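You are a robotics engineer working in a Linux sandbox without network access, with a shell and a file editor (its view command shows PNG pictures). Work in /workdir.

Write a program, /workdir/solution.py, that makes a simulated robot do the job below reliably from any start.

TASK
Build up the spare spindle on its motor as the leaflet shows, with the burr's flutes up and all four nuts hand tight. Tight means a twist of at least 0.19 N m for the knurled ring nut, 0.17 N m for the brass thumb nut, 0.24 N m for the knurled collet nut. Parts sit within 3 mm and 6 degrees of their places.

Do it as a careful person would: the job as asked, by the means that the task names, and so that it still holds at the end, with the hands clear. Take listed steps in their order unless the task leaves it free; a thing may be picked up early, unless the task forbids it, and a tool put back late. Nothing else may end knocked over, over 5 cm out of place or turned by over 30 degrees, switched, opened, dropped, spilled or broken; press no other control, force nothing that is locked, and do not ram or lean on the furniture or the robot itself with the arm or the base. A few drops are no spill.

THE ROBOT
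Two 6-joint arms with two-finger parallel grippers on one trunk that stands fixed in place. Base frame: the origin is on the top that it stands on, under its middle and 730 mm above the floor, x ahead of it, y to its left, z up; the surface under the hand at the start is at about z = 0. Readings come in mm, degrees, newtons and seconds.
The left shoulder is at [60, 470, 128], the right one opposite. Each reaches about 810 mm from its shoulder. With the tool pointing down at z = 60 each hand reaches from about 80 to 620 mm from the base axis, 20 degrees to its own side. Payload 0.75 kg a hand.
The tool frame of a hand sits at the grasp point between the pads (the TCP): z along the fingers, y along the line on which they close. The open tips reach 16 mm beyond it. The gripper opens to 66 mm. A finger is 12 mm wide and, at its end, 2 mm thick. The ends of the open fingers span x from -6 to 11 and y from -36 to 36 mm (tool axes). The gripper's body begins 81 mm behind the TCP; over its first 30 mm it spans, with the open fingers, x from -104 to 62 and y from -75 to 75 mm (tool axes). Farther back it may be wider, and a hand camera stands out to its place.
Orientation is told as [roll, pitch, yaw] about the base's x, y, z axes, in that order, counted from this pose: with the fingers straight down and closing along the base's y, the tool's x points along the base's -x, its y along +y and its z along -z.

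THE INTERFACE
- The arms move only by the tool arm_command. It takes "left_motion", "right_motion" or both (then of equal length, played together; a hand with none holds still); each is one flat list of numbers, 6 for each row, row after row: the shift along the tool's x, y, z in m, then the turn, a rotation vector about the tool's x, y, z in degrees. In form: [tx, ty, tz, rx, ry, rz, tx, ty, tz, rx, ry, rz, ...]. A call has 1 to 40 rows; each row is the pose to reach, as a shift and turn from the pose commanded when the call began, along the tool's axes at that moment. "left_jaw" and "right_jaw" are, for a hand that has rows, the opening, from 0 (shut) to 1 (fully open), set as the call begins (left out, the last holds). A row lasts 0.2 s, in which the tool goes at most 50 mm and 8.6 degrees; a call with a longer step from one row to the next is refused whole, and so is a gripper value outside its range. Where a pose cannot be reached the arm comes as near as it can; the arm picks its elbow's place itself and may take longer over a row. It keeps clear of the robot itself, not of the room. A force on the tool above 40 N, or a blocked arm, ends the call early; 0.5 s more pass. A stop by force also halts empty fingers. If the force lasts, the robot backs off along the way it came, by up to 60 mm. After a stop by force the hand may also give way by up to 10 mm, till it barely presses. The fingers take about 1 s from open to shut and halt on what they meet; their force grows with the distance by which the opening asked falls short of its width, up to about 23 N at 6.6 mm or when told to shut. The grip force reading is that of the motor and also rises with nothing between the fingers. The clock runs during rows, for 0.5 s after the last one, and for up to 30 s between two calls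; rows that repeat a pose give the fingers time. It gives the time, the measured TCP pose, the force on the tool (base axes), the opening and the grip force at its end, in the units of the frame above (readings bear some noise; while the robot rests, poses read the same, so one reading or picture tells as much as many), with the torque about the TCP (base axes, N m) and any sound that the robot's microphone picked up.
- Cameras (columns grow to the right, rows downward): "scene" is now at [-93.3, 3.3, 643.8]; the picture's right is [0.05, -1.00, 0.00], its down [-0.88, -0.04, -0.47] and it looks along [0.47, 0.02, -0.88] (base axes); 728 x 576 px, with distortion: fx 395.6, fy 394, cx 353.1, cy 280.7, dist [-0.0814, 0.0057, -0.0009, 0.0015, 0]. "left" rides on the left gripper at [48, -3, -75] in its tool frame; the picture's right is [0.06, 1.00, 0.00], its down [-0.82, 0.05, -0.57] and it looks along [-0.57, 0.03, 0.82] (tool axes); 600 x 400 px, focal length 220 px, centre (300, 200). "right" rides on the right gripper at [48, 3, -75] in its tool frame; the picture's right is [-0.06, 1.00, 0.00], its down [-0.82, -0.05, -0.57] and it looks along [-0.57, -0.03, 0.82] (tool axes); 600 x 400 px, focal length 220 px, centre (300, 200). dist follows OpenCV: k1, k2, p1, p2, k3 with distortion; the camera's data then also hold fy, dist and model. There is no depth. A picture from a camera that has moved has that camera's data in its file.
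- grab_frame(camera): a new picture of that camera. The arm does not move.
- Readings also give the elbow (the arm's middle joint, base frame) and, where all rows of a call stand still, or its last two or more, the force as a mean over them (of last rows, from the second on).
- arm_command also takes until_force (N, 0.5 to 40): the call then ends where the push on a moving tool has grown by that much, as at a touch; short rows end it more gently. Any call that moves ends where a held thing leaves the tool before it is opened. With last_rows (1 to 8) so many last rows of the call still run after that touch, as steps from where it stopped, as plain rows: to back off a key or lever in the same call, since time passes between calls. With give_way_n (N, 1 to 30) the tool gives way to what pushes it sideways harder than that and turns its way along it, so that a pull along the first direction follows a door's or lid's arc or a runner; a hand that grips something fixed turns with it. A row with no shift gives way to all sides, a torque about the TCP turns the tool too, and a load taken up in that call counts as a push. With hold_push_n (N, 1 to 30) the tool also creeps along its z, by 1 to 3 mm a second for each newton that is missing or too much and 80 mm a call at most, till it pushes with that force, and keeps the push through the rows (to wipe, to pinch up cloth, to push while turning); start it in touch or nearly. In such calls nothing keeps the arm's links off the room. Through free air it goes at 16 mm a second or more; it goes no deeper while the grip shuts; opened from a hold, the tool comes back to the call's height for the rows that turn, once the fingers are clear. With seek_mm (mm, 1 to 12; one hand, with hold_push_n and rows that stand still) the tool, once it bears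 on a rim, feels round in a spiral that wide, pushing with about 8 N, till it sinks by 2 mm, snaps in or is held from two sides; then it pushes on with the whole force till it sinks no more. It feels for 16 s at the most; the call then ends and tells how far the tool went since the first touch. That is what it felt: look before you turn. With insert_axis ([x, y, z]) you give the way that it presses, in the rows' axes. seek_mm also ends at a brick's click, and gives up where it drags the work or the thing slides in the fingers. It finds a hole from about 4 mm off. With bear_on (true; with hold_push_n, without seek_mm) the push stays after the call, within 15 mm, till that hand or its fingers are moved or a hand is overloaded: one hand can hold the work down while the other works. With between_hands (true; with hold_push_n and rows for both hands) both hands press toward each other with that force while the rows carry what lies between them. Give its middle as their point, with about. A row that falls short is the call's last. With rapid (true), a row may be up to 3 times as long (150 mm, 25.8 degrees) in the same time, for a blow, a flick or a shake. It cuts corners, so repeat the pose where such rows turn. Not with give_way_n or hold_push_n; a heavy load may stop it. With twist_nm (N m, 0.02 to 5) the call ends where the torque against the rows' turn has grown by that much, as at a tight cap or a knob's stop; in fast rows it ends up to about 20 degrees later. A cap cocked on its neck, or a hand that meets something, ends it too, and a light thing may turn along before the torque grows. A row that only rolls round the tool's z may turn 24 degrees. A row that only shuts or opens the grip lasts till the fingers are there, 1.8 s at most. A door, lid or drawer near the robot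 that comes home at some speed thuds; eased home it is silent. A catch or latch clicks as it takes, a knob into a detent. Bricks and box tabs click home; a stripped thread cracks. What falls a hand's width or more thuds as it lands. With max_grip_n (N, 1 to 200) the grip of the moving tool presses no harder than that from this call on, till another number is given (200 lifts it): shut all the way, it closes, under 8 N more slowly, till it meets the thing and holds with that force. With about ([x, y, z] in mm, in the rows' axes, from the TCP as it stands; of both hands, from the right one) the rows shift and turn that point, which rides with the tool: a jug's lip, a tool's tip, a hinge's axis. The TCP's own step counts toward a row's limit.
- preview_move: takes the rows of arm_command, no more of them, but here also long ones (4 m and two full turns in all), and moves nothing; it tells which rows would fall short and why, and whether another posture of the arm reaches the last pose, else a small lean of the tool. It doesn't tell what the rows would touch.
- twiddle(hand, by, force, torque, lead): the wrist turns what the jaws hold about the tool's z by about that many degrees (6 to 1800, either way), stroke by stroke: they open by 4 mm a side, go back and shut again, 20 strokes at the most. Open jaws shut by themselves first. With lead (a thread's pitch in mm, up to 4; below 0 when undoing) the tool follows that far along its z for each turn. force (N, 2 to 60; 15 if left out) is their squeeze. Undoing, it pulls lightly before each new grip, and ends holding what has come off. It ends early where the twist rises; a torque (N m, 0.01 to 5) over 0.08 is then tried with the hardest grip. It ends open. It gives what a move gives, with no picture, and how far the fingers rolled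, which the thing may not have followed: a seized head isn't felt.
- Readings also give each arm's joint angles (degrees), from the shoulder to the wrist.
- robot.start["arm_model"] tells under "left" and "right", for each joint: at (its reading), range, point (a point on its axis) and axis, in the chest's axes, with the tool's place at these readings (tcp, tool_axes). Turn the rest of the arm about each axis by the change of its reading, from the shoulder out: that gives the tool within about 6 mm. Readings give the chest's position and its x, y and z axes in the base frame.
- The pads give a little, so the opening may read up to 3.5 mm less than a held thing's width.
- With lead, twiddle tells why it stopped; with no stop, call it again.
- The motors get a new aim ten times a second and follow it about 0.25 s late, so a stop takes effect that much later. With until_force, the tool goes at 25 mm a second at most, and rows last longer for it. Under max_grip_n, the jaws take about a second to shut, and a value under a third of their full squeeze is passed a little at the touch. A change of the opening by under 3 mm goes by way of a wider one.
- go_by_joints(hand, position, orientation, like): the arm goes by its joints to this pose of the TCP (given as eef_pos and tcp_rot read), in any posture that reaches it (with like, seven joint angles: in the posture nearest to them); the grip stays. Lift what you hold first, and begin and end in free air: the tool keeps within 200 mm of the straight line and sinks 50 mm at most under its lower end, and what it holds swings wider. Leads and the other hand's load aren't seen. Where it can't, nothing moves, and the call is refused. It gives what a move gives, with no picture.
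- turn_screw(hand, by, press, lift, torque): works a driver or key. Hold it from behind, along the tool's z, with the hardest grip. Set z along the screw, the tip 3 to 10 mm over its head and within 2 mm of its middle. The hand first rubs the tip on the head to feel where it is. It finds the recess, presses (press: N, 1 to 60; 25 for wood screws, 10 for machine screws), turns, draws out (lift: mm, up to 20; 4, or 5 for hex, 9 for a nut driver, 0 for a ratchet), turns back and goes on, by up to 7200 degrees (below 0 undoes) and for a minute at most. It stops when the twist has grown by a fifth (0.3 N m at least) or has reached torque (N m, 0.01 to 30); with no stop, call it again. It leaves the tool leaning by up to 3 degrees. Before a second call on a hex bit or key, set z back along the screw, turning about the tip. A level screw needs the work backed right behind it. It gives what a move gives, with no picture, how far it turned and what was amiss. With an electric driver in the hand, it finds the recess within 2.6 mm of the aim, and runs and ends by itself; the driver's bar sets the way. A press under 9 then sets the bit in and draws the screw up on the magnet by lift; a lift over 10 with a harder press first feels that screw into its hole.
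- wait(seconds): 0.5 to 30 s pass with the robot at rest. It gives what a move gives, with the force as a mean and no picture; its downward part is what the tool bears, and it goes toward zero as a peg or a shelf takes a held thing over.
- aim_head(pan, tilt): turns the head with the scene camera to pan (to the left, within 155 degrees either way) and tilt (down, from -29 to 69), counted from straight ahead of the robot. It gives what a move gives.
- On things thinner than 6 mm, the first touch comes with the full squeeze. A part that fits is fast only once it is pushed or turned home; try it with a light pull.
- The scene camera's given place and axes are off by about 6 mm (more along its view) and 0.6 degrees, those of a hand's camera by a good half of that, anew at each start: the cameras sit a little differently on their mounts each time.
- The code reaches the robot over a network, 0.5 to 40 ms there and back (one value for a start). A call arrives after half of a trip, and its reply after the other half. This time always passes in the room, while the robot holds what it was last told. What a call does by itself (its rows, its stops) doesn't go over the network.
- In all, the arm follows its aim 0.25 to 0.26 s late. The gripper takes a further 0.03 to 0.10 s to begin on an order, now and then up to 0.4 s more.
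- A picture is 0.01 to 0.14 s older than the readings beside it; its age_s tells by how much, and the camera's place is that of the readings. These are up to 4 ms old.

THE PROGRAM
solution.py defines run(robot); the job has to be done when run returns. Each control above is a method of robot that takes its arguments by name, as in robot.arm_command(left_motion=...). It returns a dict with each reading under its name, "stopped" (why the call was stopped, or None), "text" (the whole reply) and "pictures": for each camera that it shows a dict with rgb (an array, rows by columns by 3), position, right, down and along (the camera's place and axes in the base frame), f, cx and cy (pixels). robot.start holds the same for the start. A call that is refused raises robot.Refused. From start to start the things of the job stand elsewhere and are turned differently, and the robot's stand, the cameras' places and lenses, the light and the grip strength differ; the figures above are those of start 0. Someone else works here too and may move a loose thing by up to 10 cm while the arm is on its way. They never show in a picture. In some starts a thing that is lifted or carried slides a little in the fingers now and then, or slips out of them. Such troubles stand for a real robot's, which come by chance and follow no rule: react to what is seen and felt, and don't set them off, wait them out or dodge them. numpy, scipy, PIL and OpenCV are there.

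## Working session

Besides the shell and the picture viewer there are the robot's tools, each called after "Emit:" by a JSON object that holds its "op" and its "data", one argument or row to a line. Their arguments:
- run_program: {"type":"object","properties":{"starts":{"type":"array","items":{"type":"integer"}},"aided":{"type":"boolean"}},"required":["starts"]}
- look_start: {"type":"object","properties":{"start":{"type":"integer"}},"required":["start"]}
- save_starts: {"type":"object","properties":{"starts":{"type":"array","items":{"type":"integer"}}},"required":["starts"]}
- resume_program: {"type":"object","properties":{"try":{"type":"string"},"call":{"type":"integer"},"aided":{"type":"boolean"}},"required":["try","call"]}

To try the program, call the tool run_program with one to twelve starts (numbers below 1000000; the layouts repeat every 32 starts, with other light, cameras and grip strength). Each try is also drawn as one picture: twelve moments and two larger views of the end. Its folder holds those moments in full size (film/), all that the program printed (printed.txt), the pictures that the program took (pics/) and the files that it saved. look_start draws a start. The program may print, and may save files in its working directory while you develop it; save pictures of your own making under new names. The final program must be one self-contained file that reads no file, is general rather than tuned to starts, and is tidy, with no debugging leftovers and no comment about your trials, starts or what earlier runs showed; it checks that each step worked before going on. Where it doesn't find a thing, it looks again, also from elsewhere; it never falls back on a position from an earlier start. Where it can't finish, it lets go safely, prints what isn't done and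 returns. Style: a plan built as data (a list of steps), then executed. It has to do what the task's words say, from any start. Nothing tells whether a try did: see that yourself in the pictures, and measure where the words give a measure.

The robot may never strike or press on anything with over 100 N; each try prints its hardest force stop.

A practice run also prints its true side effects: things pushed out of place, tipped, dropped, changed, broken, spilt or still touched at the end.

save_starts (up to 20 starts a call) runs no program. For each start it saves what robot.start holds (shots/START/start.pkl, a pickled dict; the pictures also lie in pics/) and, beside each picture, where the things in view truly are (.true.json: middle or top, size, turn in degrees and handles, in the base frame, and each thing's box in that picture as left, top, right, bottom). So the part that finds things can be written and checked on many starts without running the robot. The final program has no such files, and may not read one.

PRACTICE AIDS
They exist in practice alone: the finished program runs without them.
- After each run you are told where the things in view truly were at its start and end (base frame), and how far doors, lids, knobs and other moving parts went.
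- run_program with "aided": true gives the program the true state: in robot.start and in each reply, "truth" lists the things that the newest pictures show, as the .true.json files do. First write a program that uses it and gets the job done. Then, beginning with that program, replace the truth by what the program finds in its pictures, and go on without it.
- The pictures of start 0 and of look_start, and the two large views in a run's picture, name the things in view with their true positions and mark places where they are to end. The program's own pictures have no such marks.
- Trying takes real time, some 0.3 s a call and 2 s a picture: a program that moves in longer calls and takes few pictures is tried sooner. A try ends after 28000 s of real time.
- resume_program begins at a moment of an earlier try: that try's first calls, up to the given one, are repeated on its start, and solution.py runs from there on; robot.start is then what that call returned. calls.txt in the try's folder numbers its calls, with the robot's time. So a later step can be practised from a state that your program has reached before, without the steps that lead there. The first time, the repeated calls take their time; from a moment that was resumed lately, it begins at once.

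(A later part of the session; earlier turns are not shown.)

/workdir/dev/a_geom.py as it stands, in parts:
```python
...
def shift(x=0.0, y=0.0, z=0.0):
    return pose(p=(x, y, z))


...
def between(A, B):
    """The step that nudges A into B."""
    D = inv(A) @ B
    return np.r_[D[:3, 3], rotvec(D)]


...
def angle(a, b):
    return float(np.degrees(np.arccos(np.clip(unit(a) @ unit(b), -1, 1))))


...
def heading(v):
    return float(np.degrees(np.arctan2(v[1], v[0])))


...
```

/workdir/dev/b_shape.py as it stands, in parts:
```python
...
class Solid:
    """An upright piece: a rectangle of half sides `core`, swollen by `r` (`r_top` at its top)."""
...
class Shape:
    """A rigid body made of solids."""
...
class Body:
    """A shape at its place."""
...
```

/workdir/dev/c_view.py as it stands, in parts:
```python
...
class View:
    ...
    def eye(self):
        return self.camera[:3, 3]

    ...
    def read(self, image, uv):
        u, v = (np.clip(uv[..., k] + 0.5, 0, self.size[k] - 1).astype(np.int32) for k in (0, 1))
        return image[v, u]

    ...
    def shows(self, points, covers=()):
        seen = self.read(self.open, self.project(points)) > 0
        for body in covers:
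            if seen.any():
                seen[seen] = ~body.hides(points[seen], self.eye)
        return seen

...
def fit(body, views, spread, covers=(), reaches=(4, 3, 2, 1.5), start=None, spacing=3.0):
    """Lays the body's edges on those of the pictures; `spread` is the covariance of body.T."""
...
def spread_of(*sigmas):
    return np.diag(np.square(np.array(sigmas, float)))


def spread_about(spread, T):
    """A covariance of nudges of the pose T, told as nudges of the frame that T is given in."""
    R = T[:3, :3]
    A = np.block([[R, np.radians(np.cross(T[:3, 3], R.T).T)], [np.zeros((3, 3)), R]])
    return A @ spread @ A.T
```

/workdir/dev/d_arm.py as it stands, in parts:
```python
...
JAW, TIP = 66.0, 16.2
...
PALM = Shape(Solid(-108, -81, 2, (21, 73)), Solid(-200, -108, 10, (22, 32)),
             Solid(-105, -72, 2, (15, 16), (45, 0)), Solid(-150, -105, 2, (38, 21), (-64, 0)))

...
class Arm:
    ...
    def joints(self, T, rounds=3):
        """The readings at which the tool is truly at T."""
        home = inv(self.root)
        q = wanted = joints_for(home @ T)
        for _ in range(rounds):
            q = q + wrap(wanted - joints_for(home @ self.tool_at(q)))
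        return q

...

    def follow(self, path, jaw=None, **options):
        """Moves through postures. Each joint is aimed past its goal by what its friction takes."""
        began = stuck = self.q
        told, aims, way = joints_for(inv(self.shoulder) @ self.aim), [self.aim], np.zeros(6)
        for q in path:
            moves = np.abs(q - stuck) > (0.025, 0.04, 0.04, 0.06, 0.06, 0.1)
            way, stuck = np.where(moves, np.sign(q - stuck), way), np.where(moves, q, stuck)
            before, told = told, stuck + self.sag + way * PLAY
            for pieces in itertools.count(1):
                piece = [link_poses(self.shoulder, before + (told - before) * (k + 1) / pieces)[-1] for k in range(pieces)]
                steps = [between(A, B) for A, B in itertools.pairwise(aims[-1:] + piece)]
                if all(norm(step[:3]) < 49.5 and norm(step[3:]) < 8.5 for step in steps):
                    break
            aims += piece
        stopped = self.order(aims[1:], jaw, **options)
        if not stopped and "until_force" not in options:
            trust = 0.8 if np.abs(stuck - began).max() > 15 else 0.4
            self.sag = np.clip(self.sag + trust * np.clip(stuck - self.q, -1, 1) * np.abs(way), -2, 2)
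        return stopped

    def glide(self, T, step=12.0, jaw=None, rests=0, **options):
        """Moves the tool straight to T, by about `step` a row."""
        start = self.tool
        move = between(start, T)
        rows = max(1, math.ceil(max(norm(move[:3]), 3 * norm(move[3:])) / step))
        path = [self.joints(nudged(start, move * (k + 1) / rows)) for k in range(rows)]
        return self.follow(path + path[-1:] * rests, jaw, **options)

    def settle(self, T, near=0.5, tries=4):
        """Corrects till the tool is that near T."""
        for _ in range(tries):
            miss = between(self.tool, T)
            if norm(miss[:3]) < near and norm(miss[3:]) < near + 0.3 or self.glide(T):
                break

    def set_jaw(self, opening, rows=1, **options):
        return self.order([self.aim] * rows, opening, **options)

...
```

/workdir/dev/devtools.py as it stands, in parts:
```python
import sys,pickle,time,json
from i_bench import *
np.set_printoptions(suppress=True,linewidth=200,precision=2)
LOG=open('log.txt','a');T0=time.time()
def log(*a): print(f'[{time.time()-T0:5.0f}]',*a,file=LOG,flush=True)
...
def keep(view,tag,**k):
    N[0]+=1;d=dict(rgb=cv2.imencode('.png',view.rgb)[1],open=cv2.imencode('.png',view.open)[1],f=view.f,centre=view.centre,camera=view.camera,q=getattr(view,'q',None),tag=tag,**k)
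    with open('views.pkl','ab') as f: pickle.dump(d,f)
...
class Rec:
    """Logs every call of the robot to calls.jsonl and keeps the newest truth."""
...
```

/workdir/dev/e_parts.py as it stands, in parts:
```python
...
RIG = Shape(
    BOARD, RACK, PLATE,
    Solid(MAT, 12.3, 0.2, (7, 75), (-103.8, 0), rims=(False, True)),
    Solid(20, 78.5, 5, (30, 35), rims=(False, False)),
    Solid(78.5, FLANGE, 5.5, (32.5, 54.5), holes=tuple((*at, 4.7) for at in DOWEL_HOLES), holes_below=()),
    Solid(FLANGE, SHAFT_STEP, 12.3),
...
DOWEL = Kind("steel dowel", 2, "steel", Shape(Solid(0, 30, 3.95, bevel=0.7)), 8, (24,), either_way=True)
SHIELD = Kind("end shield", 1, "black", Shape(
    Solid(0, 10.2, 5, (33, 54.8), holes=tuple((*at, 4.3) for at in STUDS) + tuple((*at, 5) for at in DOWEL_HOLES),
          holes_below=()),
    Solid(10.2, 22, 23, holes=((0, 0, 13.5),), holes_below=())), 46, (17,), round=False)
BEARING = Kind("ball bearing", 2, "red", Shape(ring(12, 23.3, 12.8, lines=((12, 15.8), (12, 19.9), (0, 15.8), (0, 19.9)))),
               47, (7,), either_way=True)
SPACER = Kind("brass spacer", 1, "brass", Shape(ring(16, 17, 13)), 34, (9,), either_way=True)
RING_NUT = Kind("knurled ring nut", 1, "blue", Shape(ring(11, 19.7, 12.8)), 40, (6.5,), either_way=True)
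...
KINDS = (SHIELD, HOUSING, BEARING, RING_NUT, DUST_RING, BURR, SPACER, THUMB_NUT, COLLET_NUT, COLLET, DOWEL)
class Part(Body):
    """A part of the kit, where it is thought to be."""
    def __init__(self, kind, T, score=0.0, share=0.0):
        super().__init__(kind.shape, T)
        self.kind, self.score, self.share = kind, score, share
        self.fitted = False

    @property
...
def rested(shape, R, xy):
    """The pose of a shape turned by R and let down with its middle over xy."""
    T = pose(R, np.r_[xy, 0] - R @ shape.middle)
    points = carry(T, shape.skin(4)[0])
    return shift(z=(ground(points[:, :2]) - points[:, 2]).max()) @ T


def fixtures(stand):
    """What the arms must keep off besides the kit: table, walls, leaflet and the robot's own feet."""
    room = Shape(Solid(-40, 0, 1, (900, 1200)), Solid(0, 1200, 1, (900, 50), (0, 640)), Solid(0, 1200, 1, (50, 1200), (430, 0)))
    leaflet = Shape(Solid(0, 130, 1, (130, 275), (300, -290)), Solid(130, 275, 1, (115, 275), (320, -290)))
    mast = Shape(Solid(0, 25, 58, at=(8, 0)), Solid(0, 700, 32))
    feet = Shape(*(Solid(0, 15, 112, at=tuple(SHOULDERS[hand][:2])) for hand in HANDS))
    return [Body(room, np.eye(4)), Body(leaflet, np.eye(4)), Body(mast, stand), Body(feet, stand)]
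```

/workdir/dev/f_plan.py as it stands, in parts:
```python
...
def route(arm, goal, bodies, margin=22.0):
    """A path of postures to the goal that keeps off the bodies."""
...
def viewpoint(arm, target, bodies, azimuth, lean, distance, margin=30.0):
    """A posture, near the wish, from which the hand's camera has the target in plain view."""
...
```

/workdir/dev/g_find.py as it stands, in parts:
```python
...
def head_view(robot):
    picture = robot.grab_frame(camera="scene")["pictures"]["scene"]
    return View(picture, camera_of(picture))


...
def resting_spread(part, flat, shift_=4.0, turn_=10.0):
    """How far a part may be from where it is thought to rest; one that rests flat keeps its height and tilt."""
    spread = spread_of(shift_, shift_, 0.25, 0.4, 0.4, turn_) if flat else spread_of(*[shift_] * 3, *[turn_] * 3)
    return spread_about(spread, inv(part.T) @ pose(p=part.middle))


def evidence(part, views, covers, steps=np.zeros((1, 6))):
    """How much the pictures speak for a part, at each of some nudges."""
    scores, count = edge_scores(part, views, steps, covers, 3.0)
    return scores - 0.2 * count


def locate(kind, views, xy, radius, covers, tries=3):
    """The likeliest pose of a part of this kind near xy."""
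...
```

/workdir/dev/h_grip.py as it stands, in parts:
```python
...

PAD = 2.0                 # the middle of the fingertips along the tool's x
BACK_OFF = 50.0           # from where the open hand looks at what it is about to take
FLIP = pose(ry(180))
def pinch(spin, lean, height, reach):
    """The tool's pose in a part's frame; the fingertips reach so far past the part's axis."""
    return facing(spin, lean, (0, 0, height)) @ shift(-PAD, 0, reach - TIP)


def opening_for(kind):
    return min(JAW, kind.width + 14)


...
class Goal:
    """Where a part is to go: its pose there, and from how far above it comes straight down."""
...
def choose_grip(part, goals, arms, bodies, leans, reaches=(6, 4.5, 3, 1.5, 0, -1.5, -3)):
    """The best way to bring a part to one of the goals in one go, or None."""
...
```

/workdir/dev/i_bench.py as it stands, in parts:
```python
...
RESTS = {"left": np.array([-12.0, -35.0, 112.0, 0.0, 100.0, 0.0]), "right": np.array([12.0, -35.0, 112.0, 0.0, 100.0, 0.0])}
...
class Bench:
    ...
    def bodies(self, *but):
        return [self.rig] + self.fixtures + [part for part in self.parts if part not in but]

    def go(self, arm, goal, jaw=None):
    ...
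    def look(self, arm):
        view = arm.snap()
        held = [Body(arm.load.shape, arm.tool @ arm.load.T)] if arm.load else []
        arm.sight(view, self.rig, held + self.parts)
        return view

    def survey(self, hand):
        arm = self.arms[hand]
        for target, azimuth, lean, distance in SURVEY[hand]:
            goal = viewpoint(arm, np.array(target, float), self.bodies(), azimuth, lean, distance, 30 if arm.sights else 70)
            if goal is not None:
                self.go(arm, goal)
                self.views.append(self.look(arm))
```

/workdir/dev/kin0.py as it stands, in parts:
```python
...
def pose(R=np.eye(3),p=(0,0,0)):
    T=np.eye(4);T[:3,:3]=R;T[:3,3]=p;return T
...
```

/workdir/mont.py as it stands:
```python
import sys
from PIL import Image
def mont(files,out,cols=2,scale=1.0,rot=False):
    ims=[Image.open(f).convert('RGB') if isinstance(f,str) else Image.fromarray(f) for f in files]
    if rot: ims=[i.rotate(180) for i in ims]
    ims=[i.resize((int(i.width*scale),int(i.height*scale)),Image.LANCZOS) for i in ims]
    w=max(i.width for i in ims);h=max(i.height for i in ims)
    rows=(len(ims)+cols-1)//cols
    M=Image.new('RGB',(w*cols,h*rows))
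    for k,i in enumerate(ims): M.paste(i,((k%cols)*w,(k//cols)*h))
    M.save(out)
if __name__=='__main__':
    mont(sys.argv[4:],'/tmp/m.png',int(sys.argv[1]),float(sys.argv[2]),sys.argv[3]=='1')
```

View /workdir/runs/010_start0/film.png

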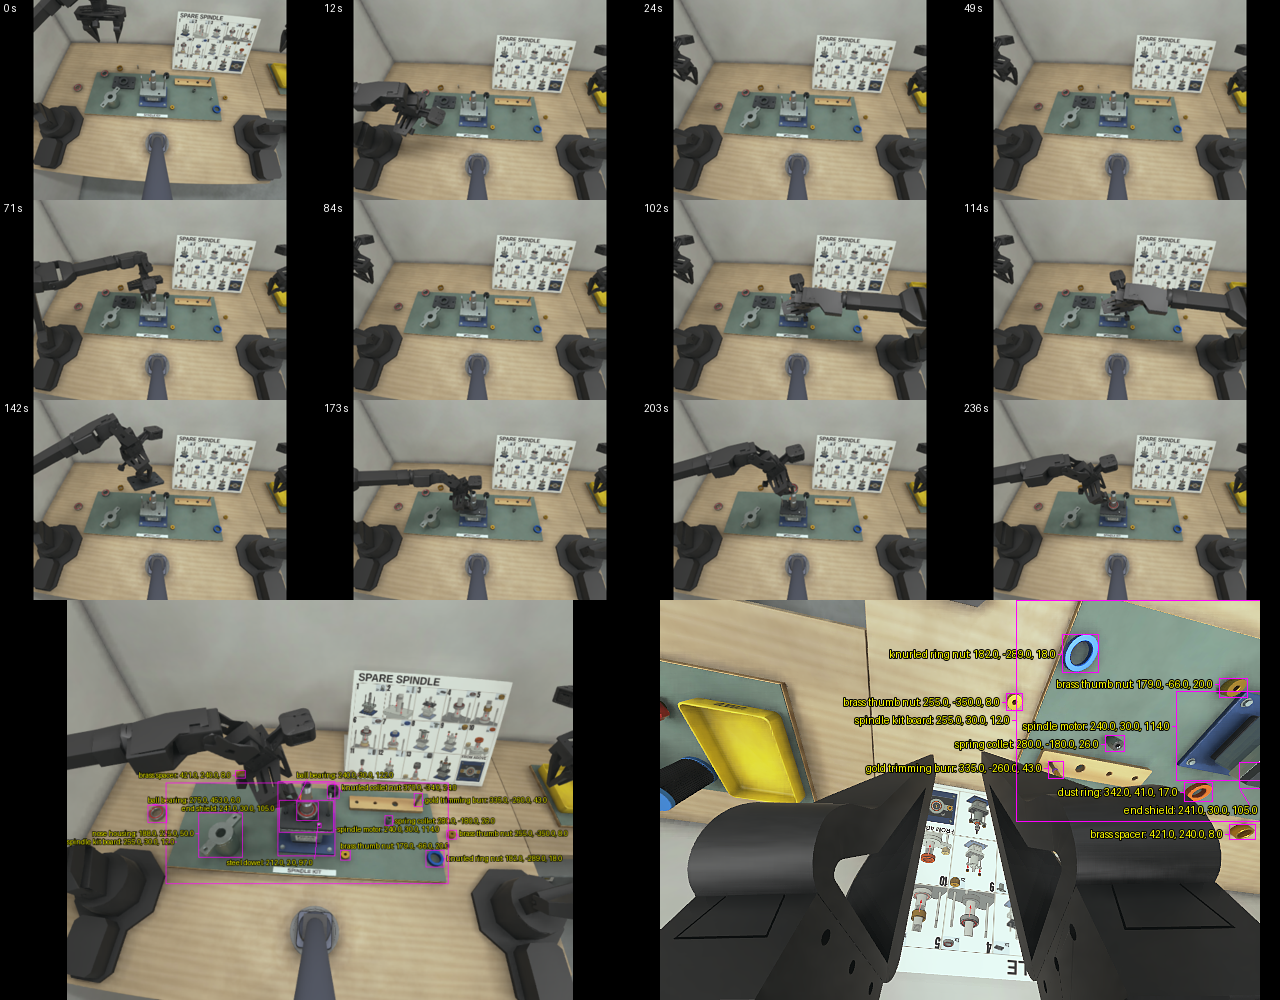

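```bash
cd /workdir/runs/005_start18; python - <<'E'
import sys;sys.path.insert(0,'/workdir')
from mont import mont
mont(['v039_scene.png','v041_scene.png','v043_scene.png','v045_scene.png'],'/tmp/m.png',2,0.85)
E
```

```text
(no output)
```

View /tmp/m.png

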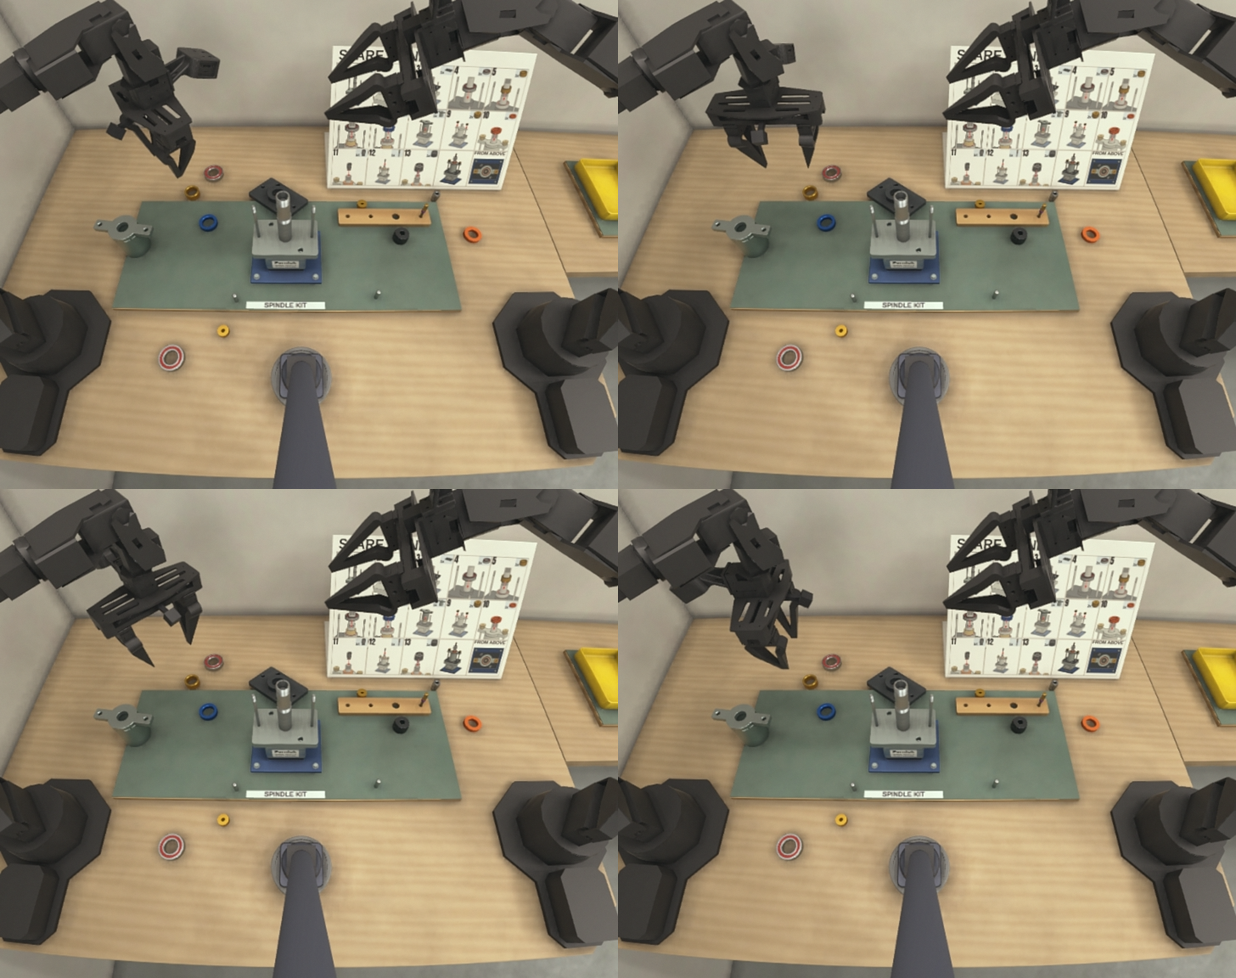

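```bash
cd /workdir/dev
python - <<'E'
s=open('d_arm.py').read()
s=s.replace("Solid(-105, -72, 2, (15, 16), (45, 0)),","Solid(-105, -72, 2, (15, 16), (45, 0)), Solid(-86, -74, 4, (18, 0), (18, 0)),\n            ")
s=s.replace("def follow(self, path, jaw=None, **options):","def follow(self, path, jaw=None, free=True, **options):")
s=s.replace('if not stopped and "until_force" not in options:','if free and not stopped:')
open('d_arm.py','w').write(s)
s=open('h_grip.py').read()
s=s.replace("PAD = 2.0                 # the middle of the fingertips along the tool's x\n","")
s=s.replace("shift(-PAD, 0, reach - TIP)","shift(-min(2.0, abs(lean) / 10), 0, reach - TIP)")
open('h_grip.py','w').write(s)
s=open('devtools.py').read()
s=s.replace("from i_bench import *","from j_work import *\nimport a_geom,j_work,i_bench")
s+='''
import builtins
builtins.log=log;builtins.keep=keep
class P(pickle.Pickler):
    def persistent_id(s,o):
        if isinstance(o,Kind):return('k',o.name)
        if isinstance(o,Rec):return('r',0)
        if isinstance(o,View):return('v',0)
        if o is RIG:return('g',0)
        if isinstance(o,Shape):
            for k in KINDS:
                if o is k.shape:return('s',k.name)
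def save(o,name):
    with open(name,'wb') as f:P(f).dump(o)
def restore(name,robot):
    K={k.name:k for k in KINDS}
    class U(pickle.Unpickler):
        def persistent_load(s,i):return {'k':lambda:K[i[1]],'s':lambda:K[i[1]].shape,'r':lambda:robot,'g':lambda:RIG,'v':lambda:None}[i[0]]()
    return U(open(name,'rb')).load()
def true(b,kind,near):
    L=[t for t in b.robot.last if t['name']==kind.name]
    if not L:return 'unseen'
    t=min(L,key=lambda t:norm(t['centre']-b.m-near));return f"TRUE {np.array(t['centre'])-b.m} tilt {t['tilt']} yaw {t['yaw']}"
builtins.true=true
def seed(b):
    b.m=np.array([t for t in b.robot.truth.values() if t['name']=='spindle motor'][0]['centre'])*(1,1,0)
    pickle.dump((b.robot.truth,b.m,b.stand),open('truth.pkl','wb'))
    for t in b.robot.truth.values():
        for k in KINDS:
            if k.name==t['name']:
                p=np.array(t['centre'])-b.m;vs=sorted([v for v in b.views if v.shows(p[None]+(0,0,10),[b.rig])[0]],key=lambda v:norm(v.eye-p))[:3]
                part=locate(k,vs,p[:2],3,[b.rig]) if vs else Part(k,rested(k.shape,np.eye(3),p[:2]))
                if t['tilt']<3 and part.tilt>170: part.T=part.T@shift(z=k.shape.high[2])@FLIP
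                b.parts.append(part)
'''
open('devtools.py','w').write(s)
s=open('e_parts.py').read()
s=s.replace("        self.fitted = False\n","        self.flat, self.fitted = True, False\n")
open('e_parts.py','w').write(s)
E
cat > j_work.py <<'E'
from i_bench import *

# ---------------------------------------------------------------- handling parts


class Moved(Trouble):
    """A part is not where it was last seen."""


@dataclass
class Step:
    """One step of the leaflet. Heights are those of the part's foot."""
    kind: Kind
    at: tuple
    entry: float              # where it first meets the work
    seat: float               # where it rests
    loose: float = 0.0        # below this it slides home when it is let go


class Fitter(Bench):

    def measure_held(self, arm, view):
        """Fits what the hand holds in its picture; it may have pivoted or slid between the pads."""
        load, tool = arm.load, view.camera @ inv(arm.mount)
        at_pads = shift(0, 0, TIP - 4)
        slides = np.array([(x, 0, z) for x in np.arange(-3, 3.1, 1.0) for z in np.arange(-8, 8.1, 1.0)])
        covers, options = self.bodies()[:1], []
        for pivot in range(-24, 25, 4):
            held = Part(load.kind, tool @ at_pads @ pose(ry(pivot)) @ inv(at_pads) @ load.T)
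            steps = slides @ (inv(tool) @ held.T)[:3, :3]
            scores = evidence(held, [view], covers, np.c_[steps, 0 * steps])
            scores = scores - np.abs(scores.max()) * (0.02 * norm(slides, axis=1) + 0.005 * abs(pivot))
            options.append((scores.max(), held.T @ shift(*steps[scores.argmax()])))
        start = max(options, key=lambda option: option[0])[1]
        body = Body(load.shape, tool @ load.T)
        slid = np.abs(between(at_pads, inv(tool) @ start @ inv(load.T) @ at_pads))
        spread = spread_of(0.5 + slid[0] / 2, 0.3, 0.7 + slid[2], 0.8, 2 + slid[4], 1.0)
        found = fit(body, [view], spread_about(spread, inv(load.T) @ at_pads), covers, (3, 3, 2, 1.5, 1.5), start, 2)
        log('   held', between(at_pads, inv(tool) @ found.T @ inv(load.T) @ at_pads), round(found.share, 2), 'foot', found.T[:3, 3], round(angle(found.T[:3, 2], UP), 1), true(self, load.kind, found.T[:3, 3]))  # dev
        keep(view, 'hand', bodies=[(load.kind.name, found.T)])  # dev
        load.T = inv(tool) @ found.T
        return found.T

    def take(self, part, grip):
        arm, kind = grip.arm, part.kind
        self.go(arm, arm.joints(grip.take @ shift(z=-BACK_OFF)), JAW)
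        view = self.look(arm)
        found = fit(part, [view], resting_spread(part, part.flat, 2, 3), self.bodies()[:1], (5, 4, 3, 2, 1.5), spacing=2)
        log('  close', arm.hand, round(view.share, 2), between(part.T, found.T), round(found.share, 2), true(self, kind, part.middle))  # dev
        keep(view, 'close', bodies=[(kind.name, found.T)])  # dev
        if found.share < 0.3:
            raise Moved(f"the {kind.name} is not where it was")
        change, part.T = found.T @ inv(part.T), found.T
        take = change @ grip.take
        arm.glide(take @ shift(z=-9), jaw=opening_for(kind))
        arm.glide(take, 4)
        arm.settle(take, 0.9, 2)
        log('  at', between(take, arm.tool))  # dev
        arm.set_jaw(0, 2)
        log('  shut', arm.gap)  # dev
        if abs(arm.gap + 1.3 - kind.width) > 3:
            raise Moved(f"the {kind.name} is not between the fingers")
        hold = inv(arm.tool) @ take @ grip.hold
        hold[1, 3] = grip.hold[1, 3]
        self.parts.remove(part)
        arm.load = Part(kind, hold)
        arm.glide(shift(z=45) @ arm.tool, 9)

    def lower(self, step, grip):
        """Leads the held part down to its seat, as far as it goes; tells where it is."""
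        arm = grip.arm

        def tool_for(z):
            return shift(z=z - grip.put[2, 3]) @ grip.put @ inv(arm.load.T)

        self.go(arm, arm.joints(tool_for(step.entry + 16)))
        self.measure_held(arm, self.look(arm))
        arm.glide(tool_for(step.entry + 4), 5)
        arm.settle(tool_for(step.entry + 3), 0.6, 3)
        before = np.inf
        for _ in range(8):
            stopped = arm.glide(tool_for(step.seat - 4), 4, free=False, until_force=5)
            log('   down', bool(stopped), (arm.tool @ arm.load.T)[:3, 3], arm.reply[arm.hand + '_wrist_force'], 'aim', arm.aim[:3, 3] - arm.read_pose[:3, 3], arm.sag)  # dev
            T = self.measure_held(arm, self.look(arm))
            if T[2, 3] < step.seat + 1.5 or T[2, 3] < step.loose and (T[2, 3] > before - 2 or angle(T[:3, 2], UP) > 4):
                break
            if T[2, 3] > before - 1:
                arm.glide(tool_for(T[2, 3] + 3), 3, free=False)
            before = T[2, 3]
        return T

    def let_go(self, arm, T):
        part = Part(arm.load.kind, T)
        arm.set_jaw(opening_for(part.kind), 2)
        arm.load = None
        self.parts.append(part)
        return part
E
cat > ../solution.py <<'E'
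import sys;sys.path.insert(0,'/workdir/dev')
from devtools import *
STEPS=[Step(DOWEL,(28,28),94.1,82,88),Step(DOWEL,(-28,-28),94.1,82,88),Step(SHIELD,(0,0),216.5,94.1,106),Step(BEARING,(0,0),216.5,116,166),Step(SPACER,(0,0),216.5,128,166),Step(BEARING,(0,0),216.5,144,166),Step(RING_NUT,(0,0),216.5,156,168)]
def run(robot):
    robot=Rec(robot);b=Fitter(robot);b.fixtures.pop(1)
    b.fixtures.append(Body(Shape(Solid(0,130,1,(100,275),(310,-290)),Solid(130,275,1,(90,275),(330,-290))),np.eye(4)))
    for h in HANDS: b.arms[h].follow(route(b.arms[h],RESTS[h],b.bodies()))
    keep(head_view(robot),'scene')
    for h in HANDS: b.survey(h)
    for v in b.views: keep(v,'survey')
    seed(b)
    for step in STEPS:
      kind=step.kind;log('==',kind.name,'call',robot.n);save(b,f'state{robot.n}.pkl')
      for attempt in range(3):
        part=[p for p in b.parts if p.kind is kind and not p.fitted][0]
        g=choose_grip(part,[Goal(shift(*step.at,step.seat+1),step.entry-step.seat)],b.arms.values(),b.bodies(part),{l:(abs(l-20)/30)**2 for l in range(0,61,10)} if kind is not RING_NUT else {0:0,10:3,20:3,30:3})
        if not g:log('no grip');return
        try:b.take(part,g);break
        except Moved as e:
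            log('moved',e);robot.grab_frame(camera='scene');t=min([t for t in robot.last if t['name']==kind.name],key=lambda t:norm(t['centre']-b.m-part.middle));p=np.array(t['centre'])-b.m
            b.parts.remove(part);q=viewpoint(g.arm,p,b.bodies(),heading(p-g.arm.root[:3,3]),10,200);b.go(g.arm,q,JAW);b.parts.insert(0,locate(kind,[b.look(g.arm)],p[:2],3,[b.rig]))
      arm=g.arm;T=b.lower(step,g)
      if kind is RING_NUT:break
      part=b.let_go(arm,T);part.fitted=True;part.T=shift(*step.at,step.seat)
      arm.glide(arm.tool@shift(z=-45),10,rests=2,free=False);v=b.look(arm);keep(v,'after',bodies=[(kind.name,part.T)]);log('  after',true(b,kind,part.middle),arm.reply['time'])
    log('end call',robot.n);b.g=g;save(b,f'state{robot.n}.pkl')
E
cd /tmp && python -c "
import sys;sys.path.insert(0,'/workdir');import solution"
```

```text
(no output)
```

Emit:
{"op": "run_program", "data": {
  "starts": [0,8,27,1],
  "aided": true
}}

```text
start 0: the program ran to its end; ended at 394 s after 281 calls; force stops 1, the hardest at 40 N; side effects: sp ring nut is still touched; picture: runs/011_start0/film.png
truly, at the start (base frame, mm): steel dowel middle [431.0, 133.0, 15.0], turned -173.0 degrees; steel dowel middle [237.0, -265.0, 27.0], turned 54.0 degrees; end shield middle [315.0, 195.0, 23.0], turned -90.0 degrees; ball bearing middle [369.0, 316.0, 18.0], turned 41.0 degrees; ball bearing middle [275.0, 453.0, 6.0], turned -129.0 degrees; brass spacer middle [421.0, 240.0, 8.0], turned 28.0 degrees; nose housing middle [188.0, 225.0, 50.0], turned 150.0 degrees; dust ring middle [342.0, 41.0, 17.0], turned 95.0 degrees; spring collet middle [280.0, -180.0, 26.0], turned -89.0 degrees; gold trimming burr middle [335.0, -260.0, 43.0], turned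 -90.0 degrees; knurled ring nut middle [182.0, -289.0, 18.0], turned 91.0 degrees; brass thumb nut middle [255.0, -350.0, 8.0], turned 137.0 degrees; brass thumb nut middle [179.0, -66.0, 20.0], turned -8.0 degrees; knurled collet nut middle [370.0, -34.0, 24.0], turned -29.0 degrees; spindle motor middle [240.0, 30.0, 114.0], turned -90.0 degrees; spindle kit board middle [255.0, 30.0, 12.0], turned -90.0 degrees
truly, at the end (base frame, mm): steel dowel middle [221.0, -3.0, 98.0], turned -119.0 degrees; end shield middle [240.0, 30.0, 131.0], turned 90.0 degrees; ball bearing middle [240.0, 30.0, 149.0], turned 142.0 degrees; ball bearing middle [239.0, 29.0, 177.0], turned 164.0 degrees; nose housing middle [188.0, 225.0, 50.0], turned 150.0 degrees; dust ring middle [342.0, 41.0, 17.0], turned 95.0 degrees; spring collet middle [280.0, -180.0, 26.0], turned -89.0 degrees; gold trimming burr middle [335.0, -260.0, 43.0], turned -90.0 degrees; knurled ring nut middle [240.0, 32.0, 198.0], turned -161.0 degrees; brass thumb nut middle [255.0, -350.0, 8.0], turned 137.0 degrees; brass thumb nut middle [179.0, -66.0, 20.0], turned -8.0 degrees; knurled collet nut middle [370.0, -34.0, 24.0], turned -29.0 degrees; spindle motor middle [240.0, 30.0, 114.0], turned -90.0 degrees; spindle kit board middle [255.0, 30.0, 12.0], turned -90.0 degrees; spindle leaflet middle [526.0, -280.0, 133.0], turned -91.0 degrees

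start 8: the program crashed; ended at 332 s after 205 calls; force stops 0; side effects: sp motor is still touched; picture: runs/011_start8/film.png
truly, at the start (base frame, mm): steel dowel middle [411.0, 91.0, 27.0], turned -40.0 degrees; steel dowel middle [190.0, 34.0, 27.0], turned -67.0 degrees; end shield middle [365.0, 195.0, 23.0], turned -90.0 degrees; ball bearing middle [88.0, 208.0, 6.0], turned 95.0 degrees; ball bearing middle [474.0, 347.0, 6.0], turned 135.0 degrees; brass spacer middle [245.0, 360.0, 20.0], turned -175.0 degrees; nose housing middle [224.0, 238.0, 50.0], turned -178.0 degrees; dust ring middle [193.0, 89.0, 17.0], turned 83.0 degrees; spring collet middle [327.0, -279.0, 26.0], turned 85.0 degrees; gold trimming burr middle [385.0, -260.0, 43.0], turned -90.0 degrees; knurled ring nut middle [460.0, 208.0, 6.0], turned 16.0 degrees; brass thumb nut middle [447.0, 53.0, 8.0], turned 146.0 degrees; brass thumb nut middle [429.0, -94.0, 20.0], turned -18.0 degrees; knurled collet nut middle [401.0, -342.0, 12.0], turned -120.0 degrees; spindle motor middle [290.0, 30.0, 114.0], turned -90.0 degrees; spindle kit board middle [305.0, 30.0, 12.0], turned -90.0 degrees
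truly, at the end (base frame, mm): steel dowel middle [319.0, 63.0, 99.0], turned -147.0 degrees; steel dowel middle [200.0, 8.0, 16.0], turned 123.0 degrees; end shield middle [290.0, 37.0, 109.0], turned 87.0 degrees; ball bearing middle [290.0, 38.0, 126.0], turned -24.0 degrees; ball bearing middle [291.0, 39.0, 154.0], turned 88.0 degrees; nose housing middle [224.0, 238.0, 50.0], turned -178.0 degrees; dust ring middle [193.0, 89.0, 17.0], turned 83.0 degrees; spring collet middle [327.0, -279.0, 26.0], turned 85.0 degrees; gold trimming burr middle [385.0, -260.0, 43.0], turned -90.0 degrees; knurled ring nut middle [460.0, 208.0, 6.0], turned 16.0 degrees; brass thumb nut middle [447.0, 53.0, 8.0], turned 146.0 degrees; brass thumb nut middle [429.0, -94.0, 20.0], turned -18.0 degrees; knurled collet nut middle [401.0, -342.0, 12.0], turned -120.0 degrees; spindle motor middle [290.0, 38.0, 118.0], turned -93.0 degrees; spindle kit board middle [305.0, 30.0, 12.0], turned -90.0 degrees; spindle leaflet middle [581.0, -269.0, 133.0], turned -90.0 degrees
Traceback (most recent call last):
  File "solution.py", line 22, in run
    arm=g.arm;T=b.lower(step,g)
                ~~~~~~~^^^^^^^^
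  File "/workdir/dev/j_work.py", line 76, in lower
    self.go(arm, arm.joints(tool_for(step.entry + 16)))
    ~~~~~~~^^^^^^^^^^^^^^^^^^^^^^^^^^^^^^^^^^^^^^^^^^^^
  File "/workdir/dev/i_bench.py", line 40, in go
    path = route(arm, goal, self.bodies(), 22 if len(arm.sights) > 1 else 50)
  File "/workdir/dev/f_plan.py", line 89, in route
    raise Trouble(f"no free way for the {arm.hand} arm")
f_plan.Trouble: no free way for the left arm

start 27: the program ran to its end; ended at 411 s after 261 calls; force stops 1, the hardest at 42 N; side effects: sp ring nut is still touched; picture: runs/011_start27/film.png
truly, at the start (base frame, mm): steel dowel middle [161.0, -106.0, 27.0], turned 17.0 degrees; steel dowel middle [258.0, -306.0, 27.0], turned -14.0 degrees; end shield middle [254.0, 341.0, 23.0], turned -33.0 degrees; ball bearing middle [384.0, 74.0, 6.0], turned -116.0 degrees; ball bearing middle [465.0, 233.0, 6.0], turned 87.0 degrees; brass spacer middle [37.0, 323.0, 8.0], turned 130.0 degrees; nose housing middle [100.0, 221.0, 50.0], turned -48.0 degrees; dust ring middle [332.0, -284.0, 17.0], turned 87.0 degrees; spring collet middle [134.0, -229.0, 26.0], turned 154.0 degrees; gold trimming burr middle [285.0, -260.0, 43.0], turned -90.0 degrees; knurled ring nut middle [331.0, -144.0, 18.0], turned 171.0 degrees; brass thumb nut middle [211.0, -131.0, 20.0], turned 106.0 degrees; brass thumb nut middle [230.0, -73.0, 20.0], turned -98.0 degrees; knurled collet nut middle [243.0, -264.0, 24.0], turned 37.0 degrees; spindle motor middle [190.0, 30.0, 114.0], turned -90.0 degrees; spindle kit board middle [205.0, 30.0, 12.0], turned -90.0 degrees
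truly, at the end (base frame, mm): steel dowel middle [225.0, 61.0, 97.0], turned -50.0 degrees; steel dowel middle [124.0, 23.0, 21.0], turned -89.0 degrees; end shield middle [367.0, 2.0, 11.0], turned -154.0 degrees; ball bearing middle [384.0, 64.0, 6.0], turned -96.0 degrees; ball bearing middle [72.0, -2.0, 17.0], turned -142.0 degrees; brass spacer middle [195.0, 35.0, 102.0], turned 37.0 degrees; nose housing middle [102.0, 221.0, 50.0], turned -43.0 degrees; dust ring middle [332.0, -284.0, 17.0], turned 87.0 degrees; spring collet middle [134.0, -229.0, 26.0], turned 154.0 degrees; gold trimming burr middle [285.0, -260.0, 43.0], turned -90.0 degrees; knurled ring nut middle [171.0, -65.0, 155.0], turned -130.0 degrees; brass thumb nut middle [211.0, -131.0, 20.0], turned 106.0 degrees; brass thumb nut middle [230.0, -73.0, 20.0], turned -98.0 degrees; knurled collet nut middle [243.0, -264.0, 24.0], turned 37.0 degrees; spindle motor middle [195.0, 36.0, 114.0], turned -95.0 degrees; spindle kit board middle [205.0, 30.0, 12.0], turned -90.0 degrees

start 1: the program ran to its end; ended at 285 s after 171 calls; force stops 0; side effects: sp ring nut is still touched; picture: runs/011_start1/film.png
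truly, at the start (base frame, mm): steel dowel middle [136.0, -78.0, 27.0], turned 6.0 degrees; steel dowel middle [343.0, -168.0, 15.0], turned 131.0 degrees; end shield middle [374.0, 355.0, 18.0], turned 79.0 degrees; ball bearing middle [273.0, 408.0, 6.0], turned 73.0 degrees; ball bearing middle [29.0, 247.0, 6.0], turned -31.0 degrees; brass spacer middle [295.0, 223.0, 20.0], turned -62.0 degrees; nose housing middle [185.0, 181.0, 50.0], turned -12.0 degrees; dust ring middle [238.0, -216.0, 17.0], turned 77.0 degrees; spring collet middle [105.0, -288.0, 26.0], turned -154.0 degrees; gold trimming burr middle [285.0, -260.0, 43.0], turned -90.0 degrees; knurled ring nut middle [156.0, -238.0, 18.0], turned 24.0 degrees; brass thumb nut middle [229.0, -331.0, 8.0], turned 84.0 degrees; brass thumb nut middle [283.0, -301.0, 20.0], turned -143.0 degrees; knurled collet nut middle [107.0, -176.0, 24.0], turned -152.0 degrees; spindle motor middle [190.0, 30.0, 114.0], turned -90.0 degrees; spindle leaflet middle [471.0, -202.0, 133.0], turned -91.0 degrees
truly, at the end (base frame, mm): steel dowel middle [218.0, 58.0, 97.0], turned -75.0 degrees; steel dowel middle [162.0, 2.0, 97.0], turned 122.0 degrees; end shield middle [190.0, 30.0, 105.0], turned -90.0 degrees; ball bearing middle [190.0, 30.0, 122.0], turned -102.0 degrees; ball bearing middle [190.0, 30.0, 150.0], turned 4.0 degrees; nose housing middle [185.0, 181.0, 50.0], turned -12.0 degrees; dust ring middle [238.0, -216.0, 17.0], turned 77.0 degrees; spring collet middle [105.0, -288.0, 26.0], turned -154.0 degrees; gold trimming burr middle [285.0, -260.0, 43.0], turned -90.0 degrees; knurled ring nut middle [189.0, 30.0, 171.0], turned 27.0 degrees; brass thumb nut middle [229.0, -331.0, 8.0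], turned 84.0 degrees; brass thumb nut middle [283.0, -301.0, 20.0], turned -143.0 degrees; knurled collet nut middle [107.0, -176.0, 24.0], turned -152.0 degrees; spindle motor middle [190.0, 30.0, 114.0], turned -90.0 degrees; spindle kit board middle [205.0, 30.0, 12.0], turned -90.0 degrees; spindle leaflet middle [471.0, -202.0, 133.0], turned -91.0 degrees
```

```bash
cd /workdir/runs; cut -c9-190 011_start8/log.txt | head -36; echo; cut -c9-190 011_start27/log.txt | head -34
```

```text
== steel dowel call 26
  close left 0.91 [ 0.09 -0.32  0.    0.04 -0.08  0.  ] 0.77 TRUE [121.  61.  27.] tilt 0 yaw -40.0
  at [ 0.09  0.49  0.62 -0.13 -0.15 -0.08]
  shut 6.5
   held [-0.57  0.14  1.25 -0.28 -1.59  0.19] 0.91 foot [ 27.06  28.4  110.72] 1.7 TRUE [ 28.  29. 126.] tilt 0 yaw -140.0
  # 41 arm_command stopped in row 5 (left hand): the force on the tool changed by as much as was asked; the commanded pose now lies on the row's line, as far along as the tool got
   down True [27.16 27.72 81.06] [-0.3, 1.5, -0.7] aim [-1.5   0.93  0.12] [ 0.02 -0.5   0.31 -0.11 -0.1  -0.03]
   held [-0.02  0.   -0.02  0.    0.1  -0.  ] 0.57 foot [27.15 27.82 81.49] 0.2 TRUE [28. 28. 97.] tilt 1 yaw -140.0
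  after TRUE [28. 28. 97.] tilt 0 yaw -140.0 80.3
== steel dowel call 45
  close right 0.79 [-0.3  -0.39  0.23 -0.44  0.33  0.01] 0.79 TRUE [-100.    4.   27.] tilt 0 yaw -67.0
  at [-0.55  0.02  0.05  0.06 -0.09 -0.17]
  shut 6.9
   held [-0.23  0.13 -0.49 -0.25 -3.47  0.26] 0.9 foot [-27.53 -27.32 110.34] 3.3 TRUE [-28. -27. 125.] tilt 0 yaw -121.0
  # 62 arm_command stopped in row 4 (right hand): the force on the tool changed by as much as was asked; the commanded pose now lies on the row's line, as far along as the tool got
   down True [-27.36 -26.7   93.3 ] [0.1, 1.6, -1.5] aim [ 0.98 -1.91 -1.23] [-0.11 -0.19 -0.03  0.04 -0.12  0.14]
   held [ 0.02 -0.05  0.71  0.12  6.9  -0.1 ] 0.68 foot [-29.5  -28.01  92.74] 6.7 TRUE [-27. -27. 108.] tilt 3 yaw -121.0
  # 64 arm_command stopped in row 3 (right hand): the force on the tool changed by as much as was asked; the commanded pose now lies on the row's line, as far along as the tool got
   down True [-31.13 -28.6   93.98] [-2.4, -7.5, -2.2] aim [ 0.87  0.01 -0.06] [-0.11 -0.19 -0.03  0.04 -0.12  0.14]
   held [ 0.02  0.1   0.24 -0.15  1.57  0.18] 0.56 foot [-31.89 -29.16  93.71] 7.6 TRUE [-29. -28. 109.] tilt 3 yaw -121.0
  # 67 arm_command stopped in row 3 (right hand): the force on the tool changed by as much as was asked; the commanded pose now lies on the row's line, as far along as the tool got
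   down True [-29.48 -28.74  93.21] [-0.6, -1.1, -0.2] aim [0.43 0.09 0.03] [-0.11 -0.19 -0.03  0.04 -0.12  0.14]
   held [-0.72  0.06  1.01 -0.09 -0.21  0.11] 1.0 foot [-28.44 -28.56  92.2 ] 2.8 TRUE [-28. -28. 109.] tilt 3 yaw -121.0
  # 69 arm_command stopped in row 3 (right hand): the force on the tool changed by as much as was asked; the commanded pose now lies on the row's line, as far along as the tool got
   down True [-29.34 -27.35  92.97] [0.1, 2.4, 1.3] aim [ 0.73 -1.02  0.17] [-0.11 -0.19 -0.03  0.04 -0.12  0.14]
   held [-0.17  0.02  0.33 -0.05  0.13  0.05] 0.89 foot [-29.23 -27.47  92.48] 3.1 TRUE [-29. -27. 109.] tilt 2 yaw -121.0
  # 72 arm_command stopped in row 3 (right hand): the force on the tool changed by as much as was asked; the commanded pose now lies on the row's line, as far along as the tool got
   down True [-29.32 -28.61  92.61] [0.5, 2.2, 0.0] aim [ 0.39 -0.03 -0.12] [-0.11 -0.19 -0.03  0.04 -0.12  0.14]
   held [ 0.15  0.09  0.09 -0.22 11.29  0.19] 0.72 foot [-34.25 -30.09  93.32] 13.4 TRUE [-30. -28. 109.] tilt 3 yaw -121.0
  # 75 arm_command stopped in row 2 (right hand): the force on the tool changed by as much as was asked; the commanded pose now lies on the row's line, as far along as the tool got
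   down True [-28.77 -29.35  92.63] [-0.7, -4.6, 0.1] aim [0.15 0.38 0.41] [-0.11 -0.19 -0.03  0.04 -0.12  0.14]
   held [-0.29 -0.06  0.1   0.05 -9.01 -0.09] 1.0 foot [-25.05 -27.99  92.35] 6.7 TRUE [-27. -28. 109.] tilt 14 yaw -120.0
  # 78 arm_command stopped in row 5 (right hand): the force on the tool changed by as much as was asked; the commanded pose now lies on the row's line, as far along as the tool got
   down True [-27.7  -27.97  93.03] [-1.6, -5.3, -0.5] aim [-0.34 -1.07  0.09] [-0.11 -0.19 -0.03  0.04 -0.12  0.14]
   held [-0.65 -0.03  1.3   0.    4.62 -0.01] 0.9 foot [-28.47 -28.66  92.2 ] 7.3 TRUE [-28. -28. 109.] tilt 5 yaw -121.0
  # 81 arm_command stopped in row 3 (right hand): the force on the tool changed by as much as was asked; the commanded pose now lies on the row's line, as far along as the tool got

== steel dowel call 26
  close left 0.9 [ 0.04 -0.08  0.    0.01  0.02 -0.  ] 0.78 TRUE [ -29. -136.   27.] tilt 0 yaw 17.0
  at [ 0.38 -0.4   0.32 -0.39  0.51 -0.  ]
  shut 6.6
   held [-0.21 -0.21  1.18  0.3  -1.32 -0.13] 0.95 foot [ 25.29  25.82 112.5 ] 1.9 TRUE [ 26.  26. 128.] tilt 1 yaw -64.0
  # 38 arm_command stopped in row 4 (left hand): the force on the tool changed by as much as was asked; the commanded pose now lies on the row's line, as far along as the tool got
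   down True [27.17 28.41 89.35] [-2.1, 3.3, -2.5] aim [0.21 0.92 0.12] [ 0.03 -0.28  0.05 -0.02  0.06 -0.07]
   held [ 0.04 -0.01  0.16  0.01  6.47 -0.01] 0.56 foot [29.5  28.56 89.32] 6.4 TRUE [ 28.  28. 105.] tilt 1 yaw -64.0
  # 40 arm_command stopped in row 5 (left hand): the force on the tool changed by as much as was asked; the commanded pose now lies on the row's line, as far along as the tool got
   down True [28.91 28.8  82.56] [1.0, -0.1, -0.6] aim [-1.3   0.94  0.2 ] [ 0.03 -0.28  0.05 -0.02  0.06 -0.07]
   held [-0.05 -0.02 -0.06 -0.02  0.21  0.  ] 0.62 foot [29.23 28.19 82.96] 1.7 TRUE [29. 28. 99.] tilt 4 yaw -64.0
  after TRUE [28. 28. 97.] tilt 0 yaw -63.0 87.1
== steel dowel call 44
  close right 0.96 [-0.09  0.53 -0.    0.07  0.04 -0.  ] 0.62 TRUE [  68. -336.   27.] tilt 0 yaw -14.0
  at [ 0.8   0.12  1.3  -0.14  0.24 -0.07]
  shut 7.1
   held [ 2.83  0.18  6.76 -0.21 20.56  0.07] 0.48 foot [-33.88 -29.55 102.23] 19.7 TRUE [-26. -28. 124.] tilt 1 yaw -49.0
  # 61 arm_command stopped in row 5 (right hand): the force on the tool changed by as much as was asked; the commanded pose now lies on the row's line, as far along as the tool got
   down True [-27.05 -27.43  85.38] [0.0, -0.1, 1.7] aim [ 0.75 -1.25  0.4 ] [-0.01 -0.45  0.09 -0.08 -0.18  0.18]
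   held [-1.85  0.06 -4.16 -0.16 -1.75  0.14] 0.59 foot [-27.21 -27.18  90.45] 2.0 TRUE [-27. -27. 109.] tilt 21 yaw -51.0
  # 63 arm_command stopped in row 2 (right hand): the force on the tool changed by as much as was asked; the commanded pose now lies on the row's line, as far along as the tool got
   down True [-26.89 -27.16  90.43] [-0.9, -3.0, 0.9] aim [ 0.77 -1.25  0.06] [-0.01 -0.45  0.09 -0.08 -0.18  0.18]
   held [-0.56 -0.05 -0.24  0.04 -4.38 -0.03] 0.69 foot [-25.19 -26.88  90.99] 6.3 TRUE [-27. -27. 109.] tilt 21 yaw -50.0
  # 66 arm_command stopped in row 5 (right hand): the force on the tool changed by as much as was asked; the commanded pose now lies on the row's line, as far along as the tool got
   down True [-26.61 -27.2   91.22] [0.0, 0.3, 1.8] aim [-0.34 -0.4   0.14] [-0.01 -0.45  0.09 -0.08 -0.18  0.18]
   held [-0.05  0.   -0.09  0.    4.57 -0.  ] 0.65 foot [-28.26 -27.27  90.75] 4.5 TRUE [-27. -27. 109.] tilt 15 yaw -50.0
  # 69 arm_command stopped in row 4 (right hand): the force on the tool changed by as much as was asked; the commanded pose now lies on the row's line, as far along as the tool got
   down True [-26.98 -27.78  90.82] [-0.5, 0.7, 1.3] aim [-1.24 -1.33 -0.21] [-0.01 -0.45  0.09 -0.08 -0.18  0.18]
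   held [-3.56  0.13 -3.85 -0.43 24.63  0.35] 0.69 foot [-35.54 -28.97  97.72] 24.7 TRUE [-27. -28. 109.] tilt 19 yaw -50.0
  # 72 arm_command stopped in row 6 (right hand): the force on the tool changed by as much as was asked; the commanded pose now lies on the row's line, as far along as the tool got
   down True [-25.39 -28.73  93.32] [0.5, 1.7, 1.4] aim [-2.38 -0.25  0.14] [-0.01 -0.45  0.09 -0.08 -0.18  0.18]
   held [-0.02  0.04  0.13 -0.04 -0.72  0.1 ] 0.16 foot [-25.01 -28.61  93.16] 1.1 TRUE [-22. -29. 107.] tilt 44 yaw -56.0
  # 74 arm_command stopped in row 3 (right hand): the force on the tool changed by as much as was asked; the commanded pose now lies on the row's line, as far along as the tool got
   down True [-24.76 -28.55  93.12] [0.5, -0.3, 0.2] aim [-2.31 -0.02 -0.56] [-0.01 -0.45  0.09 -0.08 -0.18  0.18]
```

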